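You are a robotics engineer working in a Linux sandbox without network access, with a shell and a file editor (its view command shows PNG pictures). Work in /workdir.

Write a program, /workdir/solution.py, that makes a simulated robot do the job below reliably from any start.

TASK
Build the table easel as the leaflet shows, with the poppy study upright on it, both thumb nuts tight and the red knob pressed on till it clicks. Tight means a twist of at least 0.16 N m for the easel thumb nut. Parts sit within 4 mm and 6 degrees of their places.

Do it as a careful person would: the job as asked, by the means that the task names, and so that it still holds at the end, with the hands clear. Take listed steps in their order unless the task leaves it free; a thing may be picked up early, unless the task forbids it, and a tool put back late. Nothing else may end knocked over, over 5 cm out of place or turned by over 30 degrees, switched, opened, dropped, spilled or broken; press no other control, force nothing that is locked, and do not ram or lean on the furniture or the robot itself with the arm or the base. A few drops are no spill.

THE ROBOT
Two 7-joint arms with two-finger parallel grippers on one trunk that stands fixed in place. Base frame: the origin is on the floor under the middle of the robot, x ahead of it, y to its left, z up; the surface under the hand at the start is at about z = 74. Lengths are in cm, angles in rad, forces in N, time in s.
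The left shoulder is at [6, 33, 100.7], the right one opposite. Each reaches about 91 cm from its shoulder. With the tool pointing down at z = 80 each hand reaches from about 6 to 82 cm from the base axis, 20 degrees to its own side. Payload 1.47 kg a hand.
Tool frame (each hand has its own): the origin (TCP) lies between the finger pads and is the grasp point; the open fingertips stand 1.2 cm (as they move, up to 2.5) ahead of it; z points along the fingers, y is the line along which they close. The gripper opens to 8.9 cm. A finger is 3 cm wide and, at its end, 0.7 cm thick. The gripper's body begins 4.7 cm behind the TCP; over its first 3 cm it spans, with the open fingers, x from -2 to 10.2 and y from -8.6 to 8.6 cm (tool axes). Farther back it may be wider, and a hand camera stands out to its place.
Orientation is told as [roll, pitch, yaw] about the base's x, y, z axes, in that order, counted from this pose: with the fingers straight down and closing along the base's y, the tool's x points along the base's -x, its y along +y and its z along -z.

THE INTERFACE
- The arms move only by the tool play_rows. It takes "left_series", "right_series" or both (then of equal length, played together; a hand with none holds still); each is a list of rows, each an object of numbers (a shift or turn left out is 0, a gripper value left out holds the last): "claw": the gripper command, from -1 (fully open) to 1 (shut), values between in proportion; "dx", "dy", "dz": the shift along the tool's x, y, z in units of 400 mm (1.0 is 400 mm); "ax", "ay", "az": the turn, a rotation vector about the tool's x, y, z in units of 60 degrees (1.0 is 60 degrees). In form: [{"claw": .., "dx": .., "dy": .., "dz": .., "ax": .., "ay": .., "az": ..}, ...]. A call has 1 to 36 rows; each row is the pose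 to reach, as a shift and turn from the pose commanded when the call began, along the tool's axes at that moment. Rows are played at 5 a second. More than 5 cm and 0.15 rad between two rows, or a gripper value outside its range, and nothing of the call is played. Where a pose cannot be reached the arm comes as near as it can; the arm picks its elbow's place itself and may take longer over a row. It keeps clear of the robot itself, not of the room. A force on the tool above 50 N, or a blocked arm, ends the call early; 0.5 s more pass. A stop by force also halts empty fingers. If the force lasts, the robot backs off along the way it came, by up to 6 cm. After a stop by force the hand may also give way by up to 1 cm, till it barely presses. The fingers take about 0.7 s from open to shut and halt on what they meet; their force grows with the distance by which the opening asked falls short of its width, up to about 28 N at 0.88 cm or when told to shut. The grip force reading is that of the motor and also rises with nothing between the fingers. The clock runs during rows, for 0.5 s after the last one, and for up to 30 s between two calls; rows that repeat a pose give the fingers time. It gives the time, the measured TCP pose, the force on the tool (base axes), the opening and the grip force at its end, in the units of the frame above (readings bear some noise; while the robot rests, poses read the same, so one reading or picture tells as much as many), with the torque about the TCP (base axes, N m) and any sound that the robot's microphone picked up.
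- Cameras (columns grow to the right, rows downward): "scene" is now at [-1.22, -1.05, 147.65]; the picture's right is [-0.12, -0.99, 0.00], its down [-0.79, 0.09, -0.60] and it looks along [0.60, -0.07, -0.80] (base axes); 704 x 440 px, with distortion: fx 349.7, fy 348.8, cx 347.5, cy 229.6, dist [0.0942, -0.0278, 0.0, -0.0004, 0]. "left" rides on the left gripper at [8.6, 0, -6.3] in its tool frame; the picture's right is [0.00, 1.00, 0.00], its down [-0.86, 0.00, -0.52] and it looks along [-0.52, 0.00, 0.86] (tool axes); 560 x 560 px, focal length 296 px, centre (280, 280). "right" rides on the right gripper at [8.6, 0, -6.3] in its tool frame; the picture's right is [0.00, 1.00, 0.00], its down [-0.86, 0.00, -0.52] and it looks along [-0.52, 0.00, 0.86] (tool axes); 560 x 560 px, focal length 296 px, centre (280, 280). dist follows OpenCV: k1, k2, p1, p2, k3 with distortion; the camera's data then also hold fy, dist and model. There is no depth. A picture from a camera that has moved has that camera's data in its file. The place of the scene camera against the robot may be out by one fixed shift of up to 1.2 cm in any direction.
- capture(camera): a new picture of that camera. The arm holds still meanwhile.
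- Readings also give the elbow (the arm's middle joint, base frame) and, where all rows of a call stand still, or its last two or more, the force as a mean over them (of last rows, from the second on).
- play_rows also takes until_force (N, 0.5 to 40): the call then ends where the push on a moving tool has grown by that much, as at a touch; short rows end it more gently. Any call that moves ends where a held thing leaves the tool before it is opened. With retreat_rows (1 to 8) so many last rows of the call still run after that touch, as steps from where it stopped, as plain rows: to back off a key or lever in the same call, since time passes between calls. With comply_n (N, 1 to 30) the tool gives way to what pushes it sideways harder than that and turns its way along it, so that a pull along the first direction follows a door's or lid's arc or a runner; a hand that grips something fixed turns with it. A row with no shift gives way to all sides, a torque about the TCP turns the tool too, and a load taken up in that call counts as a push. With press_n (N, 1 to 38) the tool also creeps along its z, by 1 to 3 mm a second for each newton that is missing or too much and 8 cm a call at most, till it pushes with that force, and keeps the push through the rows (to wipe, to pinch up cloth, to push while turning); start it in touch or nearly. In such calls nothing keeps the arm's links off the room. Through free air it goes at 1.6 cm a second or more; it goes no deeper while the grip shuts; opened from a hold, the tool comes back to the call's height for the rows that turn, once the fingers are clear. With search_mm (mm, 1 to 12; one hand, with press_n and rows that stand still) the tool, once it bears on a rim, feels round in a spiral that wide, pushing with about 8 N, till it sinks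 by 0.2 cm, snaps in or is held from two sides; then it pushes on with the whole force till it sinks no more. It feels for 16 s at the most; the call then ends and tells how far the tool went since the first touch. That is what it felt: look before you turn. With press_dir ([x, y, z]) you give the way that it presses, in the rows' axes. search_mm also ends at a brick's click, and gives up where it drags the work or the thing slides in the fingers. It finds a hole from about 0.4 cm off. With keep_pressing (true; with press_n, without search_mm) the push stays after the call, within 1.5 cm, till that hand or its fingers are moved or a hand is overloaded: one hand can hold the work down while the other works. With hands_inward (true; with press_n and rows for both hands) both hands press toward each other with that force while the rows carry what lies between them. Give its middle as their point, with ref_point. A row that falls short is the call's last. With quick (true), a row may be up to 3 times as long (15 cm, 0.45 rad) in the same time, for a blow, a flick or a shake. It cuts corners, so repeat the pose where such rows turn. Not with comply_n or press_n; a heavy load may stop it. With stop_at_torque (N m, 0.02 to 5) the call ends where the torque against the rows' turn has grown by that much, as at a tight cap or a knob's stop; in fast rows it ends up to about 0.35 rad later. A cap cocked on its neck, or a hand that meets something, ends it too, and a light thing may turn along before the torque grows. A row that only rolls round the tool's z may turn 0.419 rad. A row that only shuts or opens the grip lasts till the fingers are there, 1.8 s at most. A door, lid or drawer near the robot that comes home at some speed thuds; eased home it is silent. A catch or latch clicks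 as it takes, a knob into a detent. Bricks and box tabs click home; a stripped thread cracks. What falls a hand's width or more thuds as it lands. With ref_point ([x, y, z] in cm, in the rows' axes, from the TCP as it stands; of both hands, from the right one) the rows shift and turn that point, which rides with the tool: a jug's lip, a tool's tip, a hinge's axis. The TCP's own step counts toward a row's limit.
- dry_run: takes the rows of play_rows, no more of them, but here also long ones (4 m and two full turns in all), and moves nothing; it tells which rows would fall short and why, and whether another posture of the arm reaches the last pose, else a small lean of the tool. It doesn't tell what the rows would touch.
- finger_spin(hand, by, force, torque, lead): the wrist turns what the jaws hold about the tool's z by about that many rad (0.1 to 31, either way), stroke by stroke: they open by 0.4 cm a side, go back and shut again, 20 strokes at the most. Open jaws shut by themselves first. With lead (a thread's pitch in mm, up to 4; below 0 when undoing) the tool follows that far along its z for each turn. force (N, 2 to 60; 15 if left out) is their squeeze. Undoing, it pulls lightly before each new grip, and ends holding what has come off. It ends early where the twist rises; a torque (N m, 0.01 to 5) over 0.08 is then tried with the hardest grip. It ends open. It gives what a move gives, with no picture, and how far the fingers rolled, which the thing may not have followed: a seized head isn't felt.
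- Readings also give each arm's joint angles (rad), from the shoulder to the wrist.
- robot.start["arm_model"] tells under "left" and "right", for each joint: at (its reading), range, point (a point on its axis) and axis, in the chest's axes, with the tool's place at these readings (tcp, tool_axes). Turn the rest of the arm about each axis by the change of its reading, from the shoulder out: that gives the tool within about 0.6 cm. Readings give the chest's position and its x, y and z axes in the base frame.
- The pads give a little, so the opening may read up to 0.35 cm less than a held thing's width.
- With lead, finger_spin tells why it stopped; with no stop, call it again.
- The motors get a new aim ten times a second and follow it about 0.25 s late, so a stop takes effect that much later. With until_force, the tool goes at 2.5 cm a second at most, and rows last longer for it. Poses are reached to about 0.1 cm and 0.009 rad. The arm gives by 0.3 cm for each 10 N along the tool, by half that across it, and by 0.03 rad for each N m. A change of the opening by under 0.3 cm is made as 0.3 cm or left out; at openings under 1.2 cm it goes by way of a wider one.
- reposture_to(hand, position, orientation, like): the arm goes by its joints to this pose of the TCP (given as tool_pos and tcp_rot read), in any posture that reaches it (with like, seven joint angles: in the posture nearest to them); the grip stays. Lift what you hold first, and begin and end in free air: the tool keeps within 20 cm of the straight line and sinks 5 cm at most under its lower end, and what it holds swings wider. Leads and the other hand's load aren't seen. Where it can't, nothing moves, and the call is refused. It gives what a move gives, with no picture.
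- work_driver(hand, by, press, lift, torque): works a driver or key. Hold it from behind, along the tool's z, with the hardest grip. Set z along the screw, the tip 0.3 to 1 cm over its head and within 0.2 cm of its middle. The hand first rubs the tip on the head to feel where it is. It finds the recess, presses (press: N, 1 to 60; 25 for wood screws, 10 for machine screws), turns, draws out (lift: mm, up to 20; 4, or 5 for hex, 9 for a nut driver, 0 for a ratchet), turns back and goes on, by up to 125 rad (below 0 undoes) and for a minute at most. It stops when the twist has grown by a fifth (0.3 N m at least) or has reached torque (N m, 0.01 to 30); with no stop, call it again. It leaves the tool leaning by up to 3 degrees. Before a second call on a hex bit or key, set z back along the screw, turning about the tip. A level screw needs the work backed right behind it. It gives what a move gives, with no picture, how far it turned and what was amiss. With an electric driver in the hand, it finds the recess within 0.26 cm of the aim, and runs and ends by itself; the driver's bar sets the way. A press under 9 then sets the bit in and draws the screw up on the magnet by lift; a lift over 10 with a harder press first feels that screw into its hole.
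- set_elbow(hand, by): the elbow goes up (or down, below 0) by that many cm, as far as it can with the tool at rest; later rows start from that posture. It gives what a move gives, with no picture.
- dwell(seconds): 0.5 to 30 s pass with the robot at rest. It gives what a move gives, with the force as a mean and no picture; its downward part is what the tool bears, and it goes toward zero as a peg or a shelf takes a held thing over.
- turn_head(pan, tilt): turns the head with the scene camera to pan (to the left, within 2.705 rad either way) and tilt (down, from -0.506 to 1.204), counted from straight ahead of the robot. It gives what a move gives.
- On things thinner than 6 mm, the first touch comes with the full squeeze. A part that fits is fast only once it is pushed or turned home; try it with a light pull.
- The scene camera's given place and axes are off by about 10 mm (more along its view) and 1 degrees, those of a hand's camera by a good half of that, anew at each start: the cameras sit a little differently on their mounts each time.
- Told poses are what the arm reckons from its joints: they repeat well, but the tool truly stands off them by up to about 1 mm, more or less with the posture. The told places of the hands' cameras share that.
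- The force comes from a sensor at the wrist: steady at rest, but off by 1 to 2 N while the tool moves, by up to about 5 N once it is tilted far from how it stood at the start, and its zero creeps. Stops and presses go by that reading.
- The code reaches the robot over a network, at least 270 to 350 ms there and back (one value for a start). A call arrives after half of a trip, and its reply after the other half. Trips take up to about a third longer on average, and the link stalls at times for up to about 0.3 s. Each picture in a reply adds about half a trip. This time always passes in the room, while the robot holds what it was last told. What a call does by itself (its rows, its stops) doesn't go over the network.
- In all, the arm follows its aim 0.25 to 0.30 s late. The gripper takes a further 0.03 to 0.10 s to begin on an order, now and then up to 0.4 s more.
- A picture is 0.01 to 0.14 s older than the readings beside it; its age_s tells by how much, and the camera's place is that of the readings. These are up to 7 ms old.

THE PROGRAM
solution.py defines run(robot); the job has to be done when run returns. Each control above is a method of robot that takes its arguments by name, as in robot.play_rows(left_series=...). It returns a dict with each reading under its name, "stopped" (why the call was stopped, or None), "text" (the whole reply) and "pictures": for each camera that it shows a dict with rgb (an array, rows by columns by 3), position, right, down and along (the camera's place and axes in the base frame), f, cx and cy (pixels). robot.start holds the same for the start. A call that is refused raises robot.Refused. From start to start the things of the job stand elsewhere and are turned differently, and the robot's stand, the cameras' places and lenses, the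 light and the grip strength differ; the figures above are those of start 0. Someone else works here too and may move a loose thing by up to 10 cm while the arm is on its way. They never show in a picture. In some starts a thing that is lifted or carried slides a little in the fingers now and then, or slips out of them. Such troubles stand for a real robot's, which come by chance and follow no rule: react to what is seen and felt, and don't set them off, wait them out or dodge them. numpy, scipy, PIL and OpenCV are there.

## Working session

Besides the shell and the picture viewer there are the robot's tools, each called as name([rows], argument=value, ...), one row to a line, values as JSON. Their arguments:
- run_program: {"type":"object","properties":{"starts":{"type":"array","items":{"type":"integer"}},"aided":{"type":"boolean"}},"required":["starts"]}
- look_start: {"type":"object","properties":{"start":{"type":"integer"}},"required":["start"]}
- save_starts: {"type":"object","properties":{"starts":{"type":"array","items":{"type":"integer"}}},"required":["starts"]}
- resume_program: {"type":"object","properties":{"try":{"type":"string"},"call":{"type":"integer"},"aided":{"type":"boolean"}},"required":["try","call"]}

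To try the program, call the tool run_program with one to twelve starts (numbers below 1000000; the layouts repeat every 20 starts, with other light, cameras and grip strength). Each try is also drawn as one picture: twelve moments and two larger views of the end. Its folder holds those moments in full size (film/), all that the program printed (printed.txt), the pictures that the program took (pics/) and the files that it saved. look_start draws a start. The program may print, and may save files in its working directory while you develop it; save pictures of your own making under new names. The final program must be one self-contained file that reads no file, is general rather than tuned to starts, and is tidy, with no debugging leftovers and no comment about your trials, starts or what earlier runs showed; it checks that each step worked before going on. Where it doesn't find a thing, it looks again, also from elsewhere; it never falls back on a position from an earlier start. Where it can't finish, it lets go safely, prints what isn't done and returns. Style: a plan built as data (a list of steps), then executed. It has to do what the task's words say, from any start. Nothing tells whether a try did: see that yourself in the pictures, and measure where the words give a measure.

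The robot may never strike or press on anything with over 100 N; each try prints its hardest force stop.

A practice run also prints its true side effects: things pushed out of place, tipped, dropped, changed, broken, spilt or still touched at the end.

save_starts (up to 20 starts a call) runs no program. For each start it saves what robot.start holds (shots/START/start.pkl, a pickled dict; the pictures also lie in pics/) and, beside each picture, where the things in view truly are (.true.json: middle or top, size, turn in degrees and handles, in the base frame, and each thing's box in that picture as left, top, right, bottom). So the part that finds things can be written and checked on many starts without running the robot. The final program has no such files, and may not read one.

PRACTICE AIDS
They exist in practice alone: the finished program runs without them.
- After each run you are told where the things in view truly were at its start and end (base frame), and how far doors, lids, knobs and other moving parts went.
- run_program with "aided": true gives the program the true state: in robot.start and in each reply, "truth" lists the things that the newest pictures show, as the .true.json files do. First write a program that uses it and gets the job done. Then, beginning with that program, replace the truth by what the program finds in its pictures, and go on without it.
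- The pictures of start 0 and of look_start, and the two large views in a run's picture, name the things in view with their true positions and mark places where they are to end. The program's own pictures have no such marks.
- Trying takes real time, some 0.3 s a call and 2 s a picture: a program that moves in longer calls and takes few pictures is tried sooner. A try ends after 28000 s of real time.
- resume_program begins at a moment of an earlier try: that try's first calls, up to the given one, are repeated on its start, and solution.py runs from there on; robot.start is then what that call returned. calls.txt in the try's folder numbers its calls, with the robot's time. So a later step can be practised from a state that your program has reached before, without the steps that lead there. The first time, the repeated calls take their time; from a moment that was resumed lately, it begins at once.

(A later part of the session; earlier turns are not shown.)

View /workdir/v/s.png

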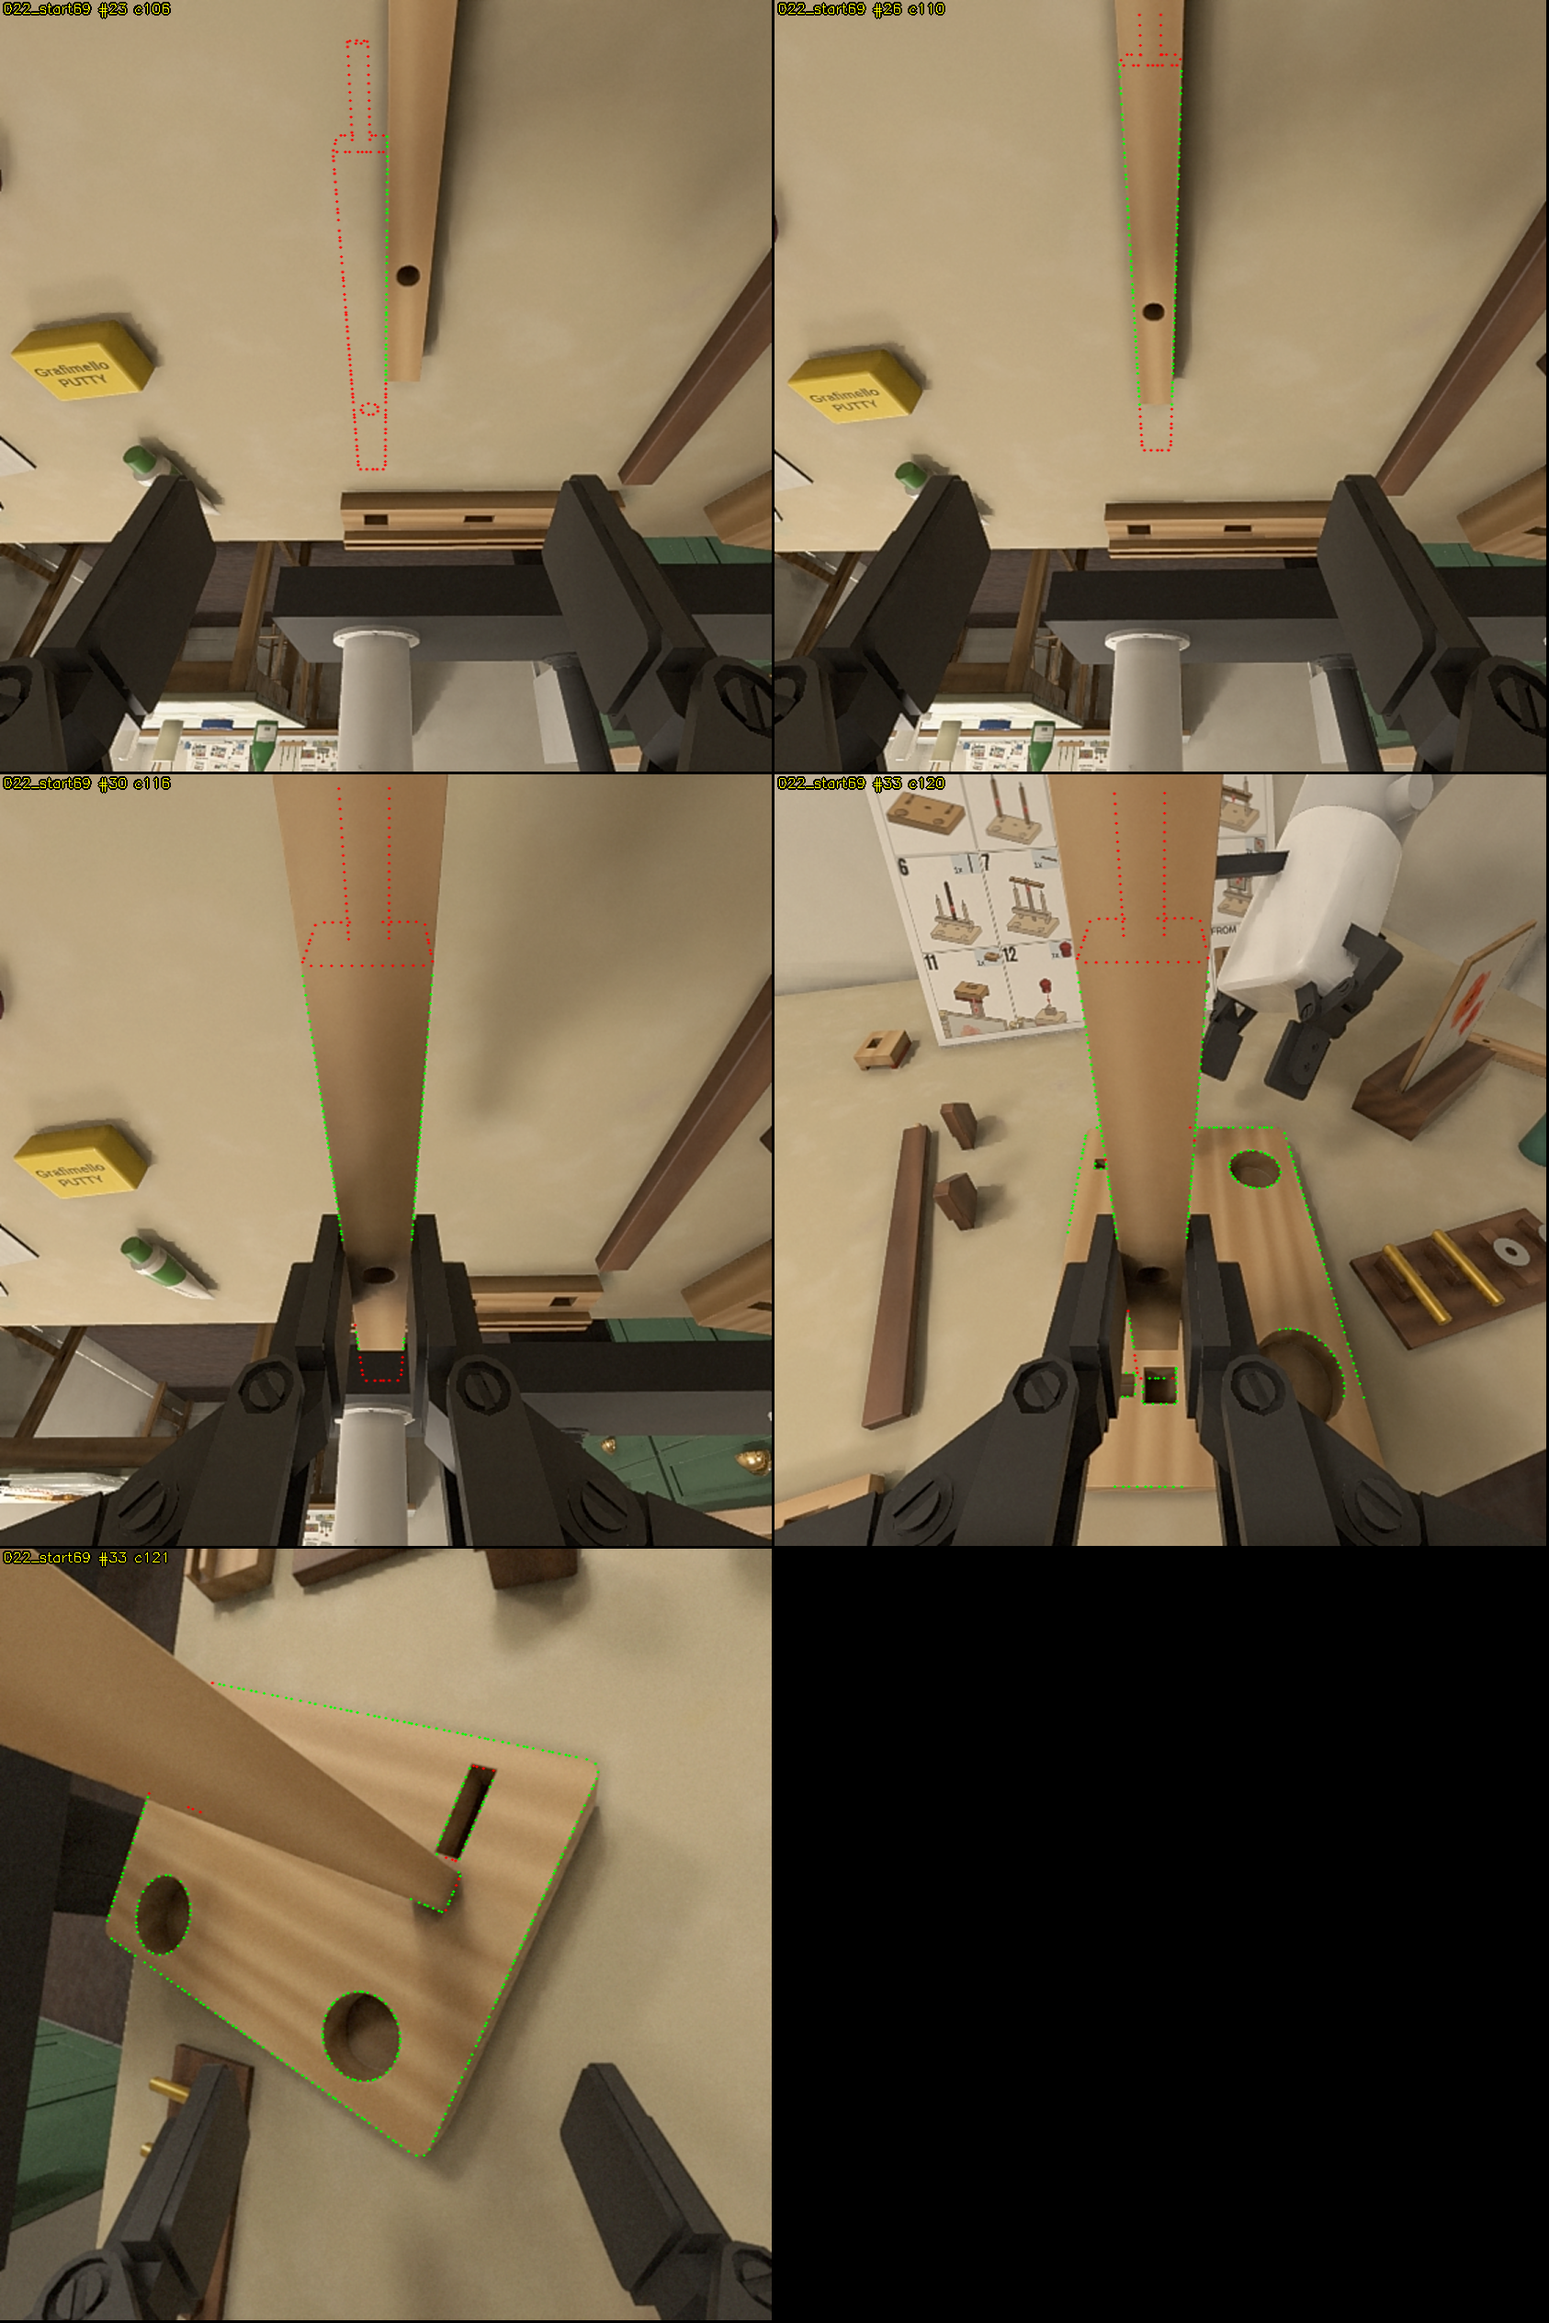

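```bash
cd /workdir && cat runs/022_start72/dbg.txt | awk '$1>=566' | grep -vE "   +(left|right) (play_rows|reposture_to) None" | cut -c1-190 | grep -vE "measured \[\[(base|stand|tray)" | head -130
```

```text
 566 1239.9    right play_rows stopped in row 9 (right hand): the force on the tool changed by as much as was asked; the commanded pose now lies on the row's line, as far along as the tool g
 566 1239.9 pushed 1.930 of 2.400
 566 1239.9 left 0.065
 571 1243.9 measured [[pot [83 132] 0.930] [base [134 185] 0.870]] 1.000 #178
 571 1243.9 seated water pot [-0.031 -0.016  0.028  0.008 -0.002 -0.   ] share 0.935 0.500 True
 571 1243.9 STATE water pot
 571 1243.9 ==== STEP brush beaker
 571 1243.9 grasp beaker right 1 0.360 [ 54.789 -31.807  79.44 ]
 573 1247.5 measured [[beaker [89] 0.020]] 1.000 #179
 573 1247.5 measured [[beaker [99] 0.020]] 3.000 #180
 573 1247.5 measured [[beaker [102] 0.080]] 9.000 #181
 575 1247.5       beaker [ 60.54  -47.498  74.   ] [0. 0. 1.] True 0.573 0.192 0.500 39
 575 1247.5       beaker [ 52.279 -40.048  73.996] [0. 0. 1.] True 0.542 0.851 0.500 121
 575 1247.5       beaker [ 58.965 -45.049  74.   ] [0. 0. 1.] True 0.398 0.150 0.500 70
 575 1247.5       beaker [ 66.441 -51.691  74.002] [-0. -1.  0.] True 0.580 0.363 0.500 37
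 575 1247.5       beaker [ 66.176 -51.631  73.999] [-0. -1.  0.] True 0.580 0.355 0.500 27
 575 1247.5       beaker [ 52.917 -40.614  74.   ] [-0. -1. -0.] True 0.554 0.199 0.500 126
 575 1247.5       beaker [ 53.312 -40.965  74.   ] [ 0. -1.  0.] True 0.554 0.259 0.500 90
 575 1247.5       beaker [ 61.643 -47.765  74.001] [-0. -1.  0.] True 0.549 0.177 0.500 71
 575 1247.5       beaker [ 61.247 -48.129  74.001] [-0. -1.  0.] True 0.549 0.269 0.500 36
 575 1247.5       beaker [ 61.124 -46.665  73.999] [ 0. -0. -1.] True 0.573 0.245 0.500 41
 575 1247.5       beaker [ 52.28  -40.033  73.997] [ 0. -0. -1.] True 0.542 0.875 0.500 88
 575 1247.5       beaker [ 58.664 -45.247  74.   ] [-0. -0. -1.] True 0.398 0.053 0.500 72
 575 1247.5 found again: beaker [ 52.281 -40.031  80.197] [ 0. -0. -1.] True
 575 1247.5 relay beaker
 575 1247.5 grasp beaker right 7 6.060 [ 52.281 -40.031  80.469]
 577 1252.5 measured [[beaker [78] 0.970]] 1.000 #182
 577 1252.5 off by [0.035 0.002]
 580 1257.6 still there 126 0.954 #183
 583 1261.1 measured [[beaker [99] 0.960]] 1.000 #184
 583 1261.1 in hand [-0.007  0.03  -0.022 -0.004 -0.013 -0.   ]
 583 1261.1 regrip beaker
 583 1261.1 hand over beaker
 588 1273.0 grasp beaker left 0 0.670 [ 41.324   1.33  114.445]
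 589 1273.0 refused reposture_to it found no way there; nothing moved
 591 1276.2 refused reposture_to it found no way there; nothing moved
 593 1278.1 refused reposture_to it found no way there; nothing moved
 596 1282.4 measured [[beaker [107] 0.500]] 1.000 #185
 596 1282.4 measured [[beaker [107] 0.530]] 3.000 #186
 596 1282.4 measured [[beaker [107] 0.500]] 9.000 #187
 596 1282.4 off by [0.055 0.002]
 599 1286.8 still there 161 0.627 #188
 602 1292.2 regrip beaker
 603 1296.8 TROUBLE the right arm was stopped or went astray
 623 1336.7 regrip beaker
 625 1339.8 measured [[beaker [154] 0.660]] 1.000 #193
 625 1339.8 measured [[beaker [153] 0.650]] 3.000 #194
 625 1339.8 measured [[beaker [178] 0.580]] 9.000 #195
 625 1339.8 in hand [-0.009  0.049 -0.167 -0.005 -0.007 -0.001]
 628 1347.2    left play_rows stopped in row 10 (left hand): the force on the tool changed by as much as was asked; the commanded pose now lies on the row's line, as far along as the tool go
 630 1350.0 grasp beaker right 1 0.480 [51.51  23.466 79.403]
 634 1356.5 measured [[beaker [91] 0.550]] 1.000 #196
 634 1356.5 measured [[beaker [91] 0.550]] 3.000 #197
 634 1356.5 measured [[beaker [91] 0.550]] 9.000 #198
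 636 1356.5       beaker [52.868 23.939 74.001] [-0.  0.  1.] True 0.655 0.504 0.500 123
 636 1356.5       beaker [53.659 23.369 74.002] [ 0. -1. -0.] True 0.592 0.249 0.500 103
 636 1356.5       beaker [53.651 23.381 74.001] [-0. -1.  0.] True 0.592 0.240 0.500 90
 636 1356.5       beaker [52.87  23.939 74.002] [ 0.  0. -1.] True 0.655 0.773 0.500 72
 646 1378.9       beaker [52.852 23.957 73.994] [-0.  0.  1.] True 0.788 0.566 0.500 323
 646 1378.9       beaker [52.751 22.713 74.   ] [ 0. -1. -0.] True 0.512 0.204 0.500 258
 646 1378.9       beaker [52.764 22.68  74.   ] [-0. -1. -0.] True 0.512 0.200 0.500 249
 646 1378.9       beaker [52.855 23.959 73.994] [ 0.  0. -1.] True 0.788 0.859 0.500 195
 646 1378.9 found again: beaker [52.856 23.958 80.194] [ 0.  0. -1.] True
 646 1378.9 relay beaker
 646 1378.9 grasp beaker left 7 6.030 [52.856 23.958 80.467]
 648 1381.5 measured [[beaker [72] 0.860]] 1.000 #200
 648 1381.5 off by [0.089 0.001]
 651 1386.6 still there 118 0.930 #201
 654 1390.0 measured [[beaker [92] 0.950]] 1.000 #202
 654 1390.0 in hand [ 0.004  0.02  -0.005 -0.007 -0.016 -0.   ]
 654 1390.0 regrip beaker
 654 1390.0 hand over beaker
 656 1395.2 grasp beaker right 6 1.770 [ 38.029  -0.362 118.01 ]
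 659 1399.4 measured [[beaker [102] 0.870]] 1.000 #203
 659 1399.4 off by [0.112 0.003]
 662 1404.2 still there 88 0.977 #204
 665 1409.3 seating right 0.430 [0 -1 5]
 668 1417.2 viewpoints 0 0 []
 671 1421.1 measured [[beaker [74 0] 0.960] [base [216 0] 0.940]] 1.000 #205
 671 1421.1 in hand [-0.077  0.022  0.043 -0.001 -0.001  0.001]
 671 1421.1 line up [[-0.106 -0.862 3.044]] [ 0.002  0.    -0.008]
 672 1424.7 pushed -0.450 of -0.450
 674 1424.7 measured [[beaker [74 0] 0.970] [base [202 0] 0.940]] 1.000 #206
 674 1424.7 in hand [-0.094  0.009  0.049 -0.002  0.004  0.002]
 674 1424.7 line up [[-0.002 0.033 0.498]] [-0.004  0.    -0.   ]
 675 1429.3 pushed 0.560 of 0.600
 676 1431.0 pushed 1.500 of 1.500
 677 1433.6    right play_rows stopped in row 9 (right hand): the force on the tool changed by as much as was asked; the commanded pose now lies on the row's line, as far along as the tool g
 677 1433.6 pushed 1.950 of 2.400
 677 1433.6 left 0.045
 682 1437.8 measured [[beaker [0 51] 0.980] [base [0 181] 0.910]] 1.000 #208
 682 1437.8 seated brush beaker [ 0.004  0.006  0.041 -0.001  0.002  0.   ] share 0.980 0.500 True
 682 1437.8 STATE brush beaker
```

```bash
cd /workdir && for p in "65 168 173" "72 451 456" "72 602 604"; do set -- $p; echo "== $p"; awk -v a=$2 -v b=$3 '$1>=a && $1<=b' runs/022_start$1/dbg.txt | cut -c1-330; done; sed -n '/class Arm/,$p' src/e_arm.py
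```

```text
== 65 168 173
 168  294.6    left play_rows None force [-0.9 -0.6  0.1] opening 8.880
 170  294.6 measured [[base [242 255] 0.970]] 1.000 #43
 170  294.6 measured [[brace [57 26] 0.890] [base [245 254] 0.970]] 1.000 #44
 170  294.6 seated left brace [-0.012 -0.005  0.027 -0.011 -0.002  0.013] share 0.890 0.500 True
 170  294.6 STATE left brace
 170  294.6 ==== STEP right pin
 170  294.6 grasp pin left 0 0.890 [ 26.421 -15.392  77.618]
 171  298.5    right reposture_to None force [ 0.2 -0.1 -0.4] opening 8.880
 172  304.1    left reposture_to None force [0.6 1.6 1.9] opening 8.880
 172  304.1 TROUBLE the left arm was stopped or went astray
== 72 451 456
 451 1041.2    right play_rows None force [ 0.   0.3 -0.1] opening 3.550
 452 1042.6    right play_rows None force [0.  0.2 0.4] opening 8.890
 454 1042.6 measured [[base [119 94] 0.940]] 1.000 #133
 454 1042.6 measured [[nut [25 60] 0.960] [base [122 92] 0.960]] 1.000 #134
 454 1042.6 seated left thumb nut [ 0.007 -0.023 -0.03   0.007  0.004 -0.   ] share 0.965 0.500 True
 454 1042.6 STATE left thumb nut
 454 1042.6 ==== STEP poppy study
 454 1042.6 grasp study right 0 0.250 [ 42.404 -28.01   89.23 ]
 455 1048.8    right reposture_to None force [-0.1  0.1  0.3] opening 8.890
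 455 1048.8 TROUBLE the right arm was stopped or went astray
== 72 602 604
 602 1292.2    right play_rows None force [0.  0.3 0.4] opening 4.950
 602 1292.2 regrip beaker
 603 1296.8    right reposture_to None force [-0.3  0.2  0.2] opening 4.990
 603 1296.8 TROUBLE the right arm was stopped or went astray
 604 1298.3    left play_rows None force [ 0.  -0.1  0. ] opening 3.550
class Arm:
    """One arm with its gripper and camera."""

    def __init__(self, robot, side):
        self.robot, self.side = robot, side
        self.linkage = Linkage(robot.start, side)
        self.load, self.grip = None, None
        self.engaged = False    # whether it has brought its load to the easel and must stay there
        self.clicked = False    # whether its load has been heard to click into place
        self.read(robot.start)
        self.aim = self.tool
        told = robot.start["pictures"][side]
        axes = Rotation.from_matrix(np.transpose([told[key] for key in ("right", "down", "along")]))
        self.mount = Guess(inv(self.tool) @ pose(told["position"], axes.as_matrix()),
                           cm=(0.45, 0.45, 0.9), rad=0.01)

    def read(self, reply):
        self.reply = reply
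        value = {key.removeprefix(self.side + "_"): v for key, v in reply.items()}
        self.tool = pose(value["tool_pos"],
                         Rotation.from_euler("xyz", value["tcp_rot"]).as_matrix() @ DOWN)
        self.chain = [self.tool]
        self.joints = np.array(value["joint angles"], float)
        self.opening = float(value["opening"])
        self.force = np.array(value["contact_force"], float)

    def command(self, name, **arguments):
        """Makes a call; tells whether it was taken."""
        try:
            self.read(getattr(self.robot, name)(**arguments))
        except self.robot.Refused as refusal:
            LOG("refused", name, refusal)
            return False
        LOG("  ", self.side, name, self.reply["stopped"], "force", self.force, "opening", self.opening)
        self.clicked |= any(word in str(self.reply.get("heard")) for word in ("click", "snap"))
        if self.load and "left the tool" in (self.reply["stopped"] or ""):
            self.aim = self.tool
            raise Trouble(f"the {self.load.kind.name} slipped out of the fingers")
        return True

    def play(self, poses, opening=None, **options):
        """Plays the poses as rows; tells whether the last one was reached."""
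        for first in range(0, len(poses), 36):
            rows = []
            for T in poses[first:first + 36]:
                twist = to_twist(inv(self.aim) @ T) / np.repeat([40, PI / 3], 3)
                rows.append(dict(zip(("dx", "dy", "dz", "ax", "ay", "az"), map(float, twist))))
                if opening is not None:
                    rows[-1]["claw"] = float(np.clip(1 - 2 * opening / WIDE_OPEN, -1, 1))
            if not self.command("play_rows", **{f"{self.side}_series": rows}, **options):
                raise Trouble(f"a move of the {self.side} arm was refused")
            distance, angle = gap(T, self.tool)
            self.aim = self.tool if self.reply["stopped"] or distance > 0.17 or angle > 0.015 else T
            if self.reply["stopped"] or distance > 0.6 or angle > 0.04:
                return False
        return True

    def path(self, *goals, step=3.5, start=None):
        poses = [self.aim if start is None else start]
        for goal in goals:
            distance, angle = gap(poses[-1], goal)
            n = int(max(distance / step, angle / 0.11)) + 1
            poses += between(poses[-1], goal, np.arange(1, n + 1) / n)
        return poses[1:]

    def move(self, *goals, step=3.5, opening=None, **options):
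        return self.play(self.path(*goals, step=step), opening, **options)

    def press(self, way, force, **options):
        """Lets the tool creep along a way till it presses with a force."""
        self.play([self.aim], press_n=force, press_dir=(way @ self.aim[:3, :3]).tolist(), **options)
        self.aim = self.tool

    def set_fingers(self, opening):
        if abs(opening - self.opening) > 0.25:
            self.play([self.aim], opening)

    def swing(self, q, goal=None):
        """Goes straight by the joints to a posture. The robot keeps to that way only where it is
        near a straight line, so a wide swing is made in two halves. So is a refused one, unless it
        is short enough to be played as rows."""
        tools = self.linkage.forward(np.linspace(self.joints, q, 9))[0]
        goal = tools[-1] if goal is None else goal
        angles = Rotation.from_matrix(goal[:3, :3] @ DOWN).as_euler("xyz")
        bulge = tools[:, :3, 3] - np.linspace(tools[0, :3, 3], tools[-1, :3, 3], 9)
        wide = np.linalg.norm(bulge, axis=1).max() > 9
        if not wide and self.command("reposture_to", hand=self.side, position=goal[:3, 3].tolist(),
                                     orientation=angles.tolist(), like=q.tolist()):
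            self.aim = goal
        elif wide or abs(q - self.joints).max() > 0.45:
            self.swing((self.joints + q) / 2)
            self.swing(q, goal)
        else:
            self.move(*tools[2:-1:2], goal)
        meant, taken = self.linkage.forward(np.array([q, self.joints]))[1]
        if (self.reply["stopped"] or gap(goal, self.tool)[0] > 1.0
                or np.linalg.norm(meant - taken, axis=1).max() > 8):
            self.aim = self.tool
            raise Trouble(f"the {self.side} arm was stopped or went astray")

    def holds(self):
        """Whether the fingers are still as far apart as their load is wide."""
        return self.opening > self.grip.width - 0.5

    def hand(self, opening=None):
        """The gripper and what it holds, in the tool frame."""
        boxes = hand_boxes(self.opening if opening is None else opening)
        if self.load:
            boxes += self.load.shape.hull.at(self.load.local)
        return boxes

    def boxes(self):
        return self.linkage.links(self.joints[None]) + self.hand().at(self.tool)

    def capture(self, other):
        """A picture. The other arm may stand in it."""
        picture = self.robot.capture(camera=self.side)["pictures"][self.side]
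        self.chain = [self.tool, Guess(SAME, *DRIFT)]
        robot = hand_boxes(self.opening)[:-3].grown(0.1).at(self.tool)
        robot += other.linkage.links(other.joints[None])
        robot += hand_boxes(other.opening).grown(0.15).at(other.tool)
        return View(picture, self.chain + [self.mount], robot)
```

```bash
cd /workdir && cat > w9.py <<'E'
from rp import *
for run,n in (('022_start65',172),('022_start72',455),('022_start72',603)):
    R=Replay(run); e=R.L[n]; a=e[2]; side=a['hand']
    R.at(n-1); arm=R.b.arms[side=='right']; q0=arm.joints.copy(); T0=arm.tool
    R.at(n); print(run,n,side,'\n from',q0.round(2),T0[:3,3].round(1),'\n like',np.round(a['like'],2),np.round(a['position'],1),'\n got ',arm.joints.round(2),arm.tool[:3,3].round(1)); print(e[3]['text'][:300].replace('\n',' | '))
    print(' low',arm.linkage.low.round(2),'high',arm.linkage.high.round(2))
E
python3 w9.py; sed -n '1,/class Arm/p' src/e_arm.py; python3 sh.py 022_start72 208 -s 2 -f -r
```

```text
022_start65 172 left 
 from [0.54 0.19 0.02 2.31 0.82 0.49 1.54] [46.4  3.2 83.5] 
 like [ 0.51 -0.95 -0.07  2.21 -0.58  1.11  0.48] [ 39.3  29.8 129.5] 
 got  [-0.85 -0.62  0.42  1.62 -2.68 -1.18  2.78] [ 39.2  29.8 129.5]
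time_s: 304.1 | left_tool_pos: [39.25, 29.83, 129.54] | left_tcp_rot: [-0.204, 0.895, 3.035] | left_contact_force: [0.6, 1.6, 1.9] | left_torque: [-0.18, 0.25, -0.17] | left_opening: 8.88 | left_gripper_force: 0.0 | left_joint angles: [-0.853, -0.621, 0.424, 1.621, -2.684, -1.185, 2.782] | left_elbow: [-1.0, 21.69,
 low [-2.95 -0.95 -2.95  0.45 -2.95 -1.56 -2.95] high [2.95 1.96 2.95 3.   2.95 3.01 2.95]
022_start72 455 right 
 from [ 0.22 -0.22  0.3   2.15  0.09  1.2   0.7 ] [ 41.2 -11.2 100.3] 
 like [ 0.14 -0.95  0.17  1.97  0.07  1.46  1.43] [ 29.6 -21.3 130.9] 
 got  [ 1.   -0.38 -0.09  1.4   2.68 -1.6  -1.23] [ 29.6 -21.3 130.9]
time_s: 1048.8 | left_tool_pos: [62.35, 7.61, 99.95] | left_tcp_rot: [0.18, 1.005, 1.375] | left_contact_force: [0.3, -0.6, -0.6] | left_torque: [-0.05, 0.06, -0.07] | left_opening: 8.85 | left_gripper_force: 0.0 | left_joint angles: [-0.017, 0.71, 0.171, 1.206, 0.848, 1.6, -1.874] | left_elbow: [29.01, 32.49, 119.
 low [-2.95 -0.95 -2.95  0.45 -2.95 -1.56 -2.95] high [2.95 1.96 2.95 3.   2.95 3.01 2.95]
022_start72 603 right 
 from [ 0.58 -0.56  0.26  2.04 -0.13  1.06 -1.74] [ 35.4  -1.8 122.6] 
 like [ 0.13 -0.95 -0.06  2.01 -0.08  1.41 -1.87] [ 32.8 -33.5 130.8] 
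 got  [-0.7  -0.45  0.21  1.43 -2.74 -1.54  0.84] [ 32.8 -33.6 130.8]
time_s: 1296.8 | left_tool_pos: [41.31, 1.33, 114.41] | left_tcp_rot: [2.452, -0.597, 1.758] | left_contact_force: [0.2, -0.2, 0.0] | left_torque: [-0.03, 0.01, -0.04] | left_opening: 3.55 | left_gripper_force: 27.7 | left_joint angles: [0.014, 0.564, 0.284, 1.89, 1.635, 2.288, 0.209] | left_elbow: [25.9, 31.3, 122
 low [-2.95 -0.95 -2.95  0.45 -2.95 -1.56 -2.95] high [2.95 1.96 2.95 3.   2.95 3.01 2.95]
# ---------------------------------------------------------------------------- the arms

class Trouble(Exception):
    """A step did not go as planned."""


class NoWay(Trouble):
    """No move could be planned."""


class Impasse(Exception):
    """A step went wrong in such a way that another attempt could do harm."""


class Linkage:
    """The kinematics of one arm, for many postures at once."""
    WRISTS = ((0.0, 1.3), (1.5, 1.0), (-1.5, 1.0), (0.0, -0.7))
    NATURAL = np.array([0.0, 0.0, 0.5, 0.0, 0.12, 0.0, 0.0])
    MARGIN = np.array([0.4, 0.4, 0.4, 0.7, 0.4, 0.4, 0.4])
    LEVER = 25.0

    def __init__(self, start, side):
        model = start["arm_model"][side]
        chest = pose(start["chest position"], Rotation.from_matrix(
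            np.transpose(start["chest axes"])).as_matrix())
        self.zero = np.array(model["at"], float)
        self.points = moved(chest, model["point"])
        self.axes = unit(model["axis"]) @ chest[:3, :3].T
        self.tool = chest @ pose(model["tcp"], Rotation.from_matrix(
            np.transpose(model["tool_axes"])).as_matrix())
        self.shoulder = self.points[0]
        self.low, self.high = np.transpose(model["range"]) + [[0.1], [-0.1]]
        self.low[1], self.low[3], self.high[3] = -0.95, 0.45, 3.0
        self.screws = np.zeros((7, 4, 4))
        self.screws[:, :3, :3] = np.cross(np.eye(3), self.axes[:, None])
        self.screws[:, :3, 3] = np.cross(self.points, self.axes)

    def forward(self, q):
        """Tool poses, and each joint's point and axis."""
        angle = (q - self.zero)[..., None, None]
        steps = (np.eye(4) + np.sin(angle) * self.screws
                 + (1 - np.cos(angle)) * (self.screws @ self.screws))
        for k in range(1, 7):
            steps[:, k] = steps[:, k - 1] @ steps[:, k]
        turned = steps[..., :3, :3]
        return (steps[:, 6] @ self.tool, (turned @ self.points[..., None])[..., 0]
                + steps[..., :3, 3], (turned @ self.axes[..., None])[..., 0])

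    def strain(self, q):
        """How awkward the postures are, and the slope of that."""
        over = np.maximum(q - self.high + self.MARGIN, 0) + np.minimum(q - self.low - 0.4, 0)
        flat = np.maximum(0.45 - abs(q[:, 5]), 0)
        slope = 2 * self.NATURAL * q + 8 * over
        slope[:, 5] -= 8 * flat * np.sign(q[:, 5])
        return (self.NATURAL * q ** 2 + 4 * over ** 2).sum(1) + 4 * flat ** 2, slope

    def follow(self, q, goals, rounds=8, relax=0.0):
        """Postures near q that reach the goals, and whether they do."""
        for k in range(rounds + 1):
            T, points, axes = self.forward(q)
            error = np.hstack([(goals[:, :3, 3] - T[:, :3, 3]) / self.LEVER, Rotation.from_matrix(
                goals[:, :3, :3] @ T[:, :3, :3].transpose(0, 2, 1)).as_rotvec()])
            if k == rounds:
                return q, np.linalg.norm(error, axis=1) < 0.004
            J = np.concatenate([np.cross(axes, T[:, None, :3, 3] - points) / self.LEVER, axes], 2)
            drift = -relax * self.strain(q)[1] * (k < rounds - 4)
            error -= (drift[:, None] @ J)[:, 0]
            step = drift + (J @ np.linalg.solve(J.transpose(0, 2, 1) @ J + 5e-4 * np.eye(6),
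                                                error[..., None]))[..., 0]
            q = q + step / np.maximum(abs(step).max(1, keepdims=True) / 0.45, 1)
            if relax and k < rounds // 3:
                q[:, 6] = wrapped(q[:, 6])
                q[:, :6] = np.clip(q[:, :6], self.low[:6], self.high[:6])
            else:
                q = np.clip(q, self.low, self.high)

    def solve(self, goals):
        """Easy postures for the goals: the goals' indices and the postures."""
        wrist = goals[:, :3, 3] - 22 * goals[:, :3, 2] - self.shoulder
        index = np.repeat(np.flatnonzero(np.linalg.norm(wrist, axis=1) < 74), len(self.WRISTS))
        q = np.tile([0, 0.1, 0, 1.5, 0, 0, 0], (len(index), 1))
        if not len(index):
            return index, q
        q[:, 0] = np.arctan2(wrist[index, 1], wrist[index, 0]) * np.sign(self.axes[0, 2])
        q[:, 4:6] = np.tile(self.WRISTS, (len(index) // len(self.WRISTS), 1))
        T, _, axes = self.forward(q)
        now, wanted = T[:, :3, 0], goals[index, :3, 0]
        q[:, 6] = np.arctan2((np.cross(now, wanted) * axes[:, 6]).sum(1), (now * wanted).sum(1))
        q, reached = self.follow(q, goals[index], 30, relax=0.15)
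        return index[reached], q[reached]

    def gaps(self, q, obstacles, enough=3.0):
        """The least gap between the links and the obstacles in each posture."""
        return self.links(q).clearance(obstacles, enough).reshape(-1, 4).min(1)

    def links(self, q):
        """Four boxes for each posture: upper arm, two parts of the forearm, wrist."""
        T, p, axes = self.forward(q)
        back = T[:, :3, 2]
        elbow_end = p[:, 3] + 0.45 * (p[:, 4] - p[:, 3])
        a = np.stack([p[:, 1], p[:, 3], elbow_end, p[:, 5]], 1)
        b = np.stack([p[:, 3], elbow_end, p[:, 5], T[:, :3, 3] - 24.7 * back], 1)
        along = unit(b - a)
        across = unit(np.cross(axes[:, [3, 3, 3, 5]], along))
        half = np.zeros(a.shape) + [[6.5, 8.5, 6.0], [6.0, 8.5, 5.0], [5.0, 5.5, 3.5], [4.6, 6.0, 4.2]]
        half[..., 2] += np.linalg.norm(b - a, axis=2) / 2
        return Boxes((a + b) / 2, np.stack([across, np.cross(along, across), along], 3), half)


class Arm:
```

```bash
cd /workdir && cat > w10.py <<'E'
from dev import *
import glob
rows=[]
for d in sorted(glob.glob('runs/020_*')+glob.glob('runs/022_*')):
    o=log(d)
    for e in o:
        if e[1]=='reposture_to':
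            a=e[2]; s=a['hand']
            if isinstance(e[3],dict) and s+'_joint angles' in e[3]:
                dev=abs(np.array(e[3][s+'_joint angles'])-a['like']).max()
            else: dev=-1
            rows.append((dev,*a['like'],*a['position'],s=='right'))
r=np.array(rows); np.save('v/repost.npy',r); print(len(r))
for lo,hi in ((-2,-0.94),(-0.94,-0.85),(-0.85,-0.75),(-0.75,-0.6),(-0.6,-0.3),(-0.3,3)):
    k=(r[:,2]>lo)&(r[:,2]<=hi); print(lo,hi,k.sum(),'astray',(r[k,0]>0.8).sum(),'mild',((r[k,0]>0.25)&(r[k,0]<=0.8)).sum(),'refused',(r[k,0]<0).sum())
np.set_printoptions(suppress=True,linewidth=200,precision=2)
print(r[r[:,0]>0.5])
print(r[r[:,0]<0][:60])
E
python3 w10.py
```

```text
3401
-2 -0.94 16 astray 3 mild 0 refused 0
-0.94 -0.85 1 astray 0 mild 0 refused 0
-0.85 -0.75 7 astray 0 mild 0 refused 0
-0.75 -0.6 324 astray 0 mild 0 refused 1
-0.6 -0.3 399 astray 0 mild 0 refused 6
-0.3 3 2654 astray 5 mild 12 refused 68
[[  1.72  -0.05   0.76   0.27   2.16  -0.93  -1.24   0.98  56.34   2.79  94.12   0.  ]
 [  1.72  -0.34   0.76   0.41   2.21  -1.18  -1.26   0.31  54.92  -8.92  96.59   1.  ]
 [  2.52  -0.38   0.78   0.44   2.27  -1.01  -1.27  -0.5   56.73 -10.98  95.2    1.  ]
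 [  2.04   1.23   0.47  -0.13   2.4    0.89  -1.25  -0.57  46.64  -2.95  98.82   0.  ]
 [  2.5   -0.23   0.74   0.43   2.18  -1.41  -1.27  -0.27  46.48   1.59  97.35   0.  ]
 [  2.3    0.51  -0.95  -0.07   2.21  -0.58   1.11   0.48  39.27  29.8  129.55   0.  ]
 [  3.06   0.14  -0.95   0.17   1.97   0.07   1.46   1.43  29.64 -21.28 130.95   1.  ]
 [  2.95   0.13  -0.95  -0.06   2.01  -0.08   1.41  -1.87  32.8  -33.54 130.78   1.  ]]
[[ -1.     0.14   0.6    0.18   1.58   1.32   1.28  -2.13  59.77  -4.62  98.71   0.  ]
 [ -1.    -0.08   0.33  -0.06   2.02  -1.69  -1.04   0.74  55.42  14.34 101.59   0.  ]
 [ -1.    -0.08   0.33  -0.06   2.02  -1.69  -1.04   0.74  55.42  14.34 101.59   0.  ]
 [ -1.     0.32   0.72  -0.01   1.01  -1.38  -0.47   0.74  74.27  -7.18 121.61   0.  ]
 [ -1.     0.32   0.72  -0.01   1.01  -1.38  -0.47   0.74  74.27  -7.18 121.61   0.  ]
 [ -1.     0.16   0.71   0.02   1.46   0.28   1.33   1.72  58.99 -17.6   81.9    1.  ]
 [ -1.    -0.4    0.07   0.49   2.06  -1.09   0.3    0.65  68.05 -27.86 104.59   1.  ]
 [ -1.    -0.4    0.07   0.49   2.06  -1.09   0.3    0.65  68.05 -27.86 104.59   1.  ]
 [ -1.    -0.54  -0.09   0.61   2.21  -1.43   0.05   0.38  63.23 -22.72 105.31   1.  ]
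 [ -1.     0.09   0.42   0.     1.58  -1.73  -1.31   1.2   51.9    3.11 114.68   0.  ]
 [ -1.     0.09   0.42   0.     1.58  -1.73  -1.31   1.2   51.9    3.11 114.68   0.  ]
 [ -1.     0.17   0.43   0.01   1.62  -1.27  -0.68   0.98  68.22   1.42 115.19   0.  ]
 [ -1.    -0.36  -0.04   0.01   2.56  -1.39  -0.75   0.28  52.13  26.29  98.85   0.  ]
 [ -1.    -0.36  -0.04   0.01   2.56  -1.39  -0.75   0.28  52.13  26.29  98.85   0.  ]
 [ -1.    -0.15   0.29  -0.02   2.29  -0.72  -0.77   0.04  66.84  28.04 100.87   0.  ]
 [ -1.     0.33   0.44  -0.12   0.8   -0.1    1.24  -0.86  72.6   18.78 129.04   0.  ]
 [ -1.     0.26   0.3   -0.07   2.21  -1.91  -0.41   1.34  49.55  -8.77  84.84   1.  ]
 [ -1.     0.26   0.3   -0.07   2.21  -1.91  -0.41   1.34  49.55  -8.77  84.84   1.  ]
 [ -1.     0.17   0.86   0.03   1.21   0.35   1.34   1.99  64.43 -13.72  81.9    1.  ]
 [ -1.     1.21   1.04   0.14   1.58   1.57  -1.3   -2.29  43.59  -9.32  82.77   0.  ]
 [ -1.     0.32   1.08  -0.18   1.3   -1.31  -1.17   0.82  63.12  -4.49  89.71   0.  ]
 [ -1.     0.09   0.64   0.05   1.41   0.44   1.18   1.27  66.08 -16.09  88.96   1.  ]
 [ -1.    -0.38   0.01   0.4    2.12  -0.83   0.31   0.14  66.31 -31.87 104.48   1.  ]
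 [ -1.    -0.61  -0.31   0.58   2.48  -1.47  -0.12  -0.43  55.49 -25.22 100.76   1.  ]
 [ -1.    -0.61  -0.31   0.58   2.48  -1.47  -0.12  -0.43  55.49 -25.22 100.76   1.  ]
 [ -1.    -0.38   0.01   0.4    2.12  -0.83   0.31   0.14  66.31 -31.87 104.48   1.  ]
 [ -1.     1.13   0.87   0.12   1.71   1.51  -1.22  -2.35  47.61  -7.67  88.03   0.  ]
 [ -1.     0.05   0.51   0.04   2.32  -0.79  -0.54   2.05  59.59 -14.2   81.57   1.  ]
 [ -1.    -0.37  -0.72   0.02   2.42  -1.22  -0.24   2.07  49.93 -35.55 130.89   1.  ]
 [ -1.     0.19   0.92  -0.01   1.54  -1.52  -1.21   0.71  56.53  -2.43  91.74   0.  ]
 [ -1.    -0.1    0.29   0.08   2.29  -1.29  -0.83   0.39  55.9   11.28  97.24   0.  ]
 [ -1.     0.52  -0.43  -0.21   2.61   0.53   0.61   0.3   43.81 -15.46  96.92   1.  ]
 [ -1.     0.25   0.76   0.04   1.9   -1.48  -1.19   0.5   46.71  -5.79  91.77   0.  ]
 [ -1.     0.1    0.24   0.02   2.07  -0.73  -0.41   0.29  69.61  13.97 106.66   0.  ]
 [ -1.     0.14   0.    -0.11   2.48  -2.59  -0.81  -0.62  29.28 -20.2   86.35   1.  ]
 [ -1.     0.34  -0.33  -0.11   2.34  -2.05  -0.23  -0.05  49.26 -10.6  107.82   1.  ]
 [ -1.     0.09   0.73   0.13   1.33   1.2    1.53  -2.07  61.39  -0.87  99.73   0.  ]
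 [ -1.    -0.15  -0.06   0.1    2.25  -1.17  -0.19   0.37  63.57  24.69 107.25   0.  ]
 [ -1.     0.25   0.67   0.09   2.24  -1.08  -1.14   0.19  46.15  -5.04  89.69   0.  ]
 [ -1.     0.16   0.1    0.05   1.62   0.36   1.11   1.25  61.42  14.55 111.68   0.  ]
 [ -1.    -0.34  -0.15   0.22   1.6   -1.69   0.01   0.48  65.43 -31.23 143.68   1.  ]
 [ -1.     0.15   1.11   0.07   0.8    0.36   1.64   1.56  64.58 -12.24  81.85   1.  ]
 [ -1.     0.89  -0.08  -0.48   2.4    1.39   0.24   1.06  54.45 -13.6   94.71   1.  ]
 [ -1.     0.08   0.38  -0.14   2.03  -1.57  -1.29   0.76  51.09   9.2  104.77   0.  ]
 [ -1.     0.13   0.56   0.18   1.63   1.4    1.17  -2.14  62.    -3.67  98.73   0.  ]
 [ -1.    -0.3    0.04   0.02   2.33  -1.66  -0.75   0.29  53.85  23.59  99.86   0.  ]
 [ -1.     0.05   0.11   0.16   1.93   1.3    0.31   1.22  69.99 -18.97 108.85   1.  ]
 [ -1.     0.13   0.57   0.09   1.53   1.23   1.55  -2.12  56.68  -0.94 101.69   0.  ]
 [ -1.     0.03   0.02   0.26   2.15   1.86   0.2    1.5   63.38 -18.33 101.91   1.  ]
 [ -1.     0.08   0.04   0.26   2.19   1.76   0.22   1.26  61.46 -15.04  98.66   1.  ]
 [ -1.     0.09   0.18   0.23   2.22   1.78   0.25   1.38  59.81 -15.94  89.41   1.  ]
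 [ -1.     0.26   0.17   0.44   2.25   2.35  -0.51   1.34  45.22 -16.13  85.81   1.  ]
 [ -1.     0.26   0.17   0.44   2.25   2.35  -0.51   1.34  45.22 -16.13  85.81   1.  ]
 [ -1.     0.47   0.01   0.05   2.45   1.02  -0.31   1.2   57.77 -17.72  96.5    1.  ]
 [ -1.     0.44  -0.11   0.09   2.6    0.14   0.02  -0.32  49.45  -9.28  92.46   1.  ]
 [ -1.     0.47   0.01   0.05   2.45   1.02  -0.31   1.2   57.77 -17.72  96.5    1.  ]
 [ -1.     0.47   0.01   0.05   2.45   1.02  -0.31   1.2   57.77 -17.72  96.5    1.  ]
 [ -1.     0.24   0.31   0.1    1.99   1.5    1.2   -2.26  51.7   -4.53  98.71   0.  ]
 [ -1.     0.57  -0.19  -0.28   2.03   1.37   0.09   1.06  64.74 -21.77 122.72   1.  ]
 [ -1.     0.57  -0.19  -0.28   2.03   1.37   0.09   1.06  64.74 -21.77 122.72   1.  ]]
```

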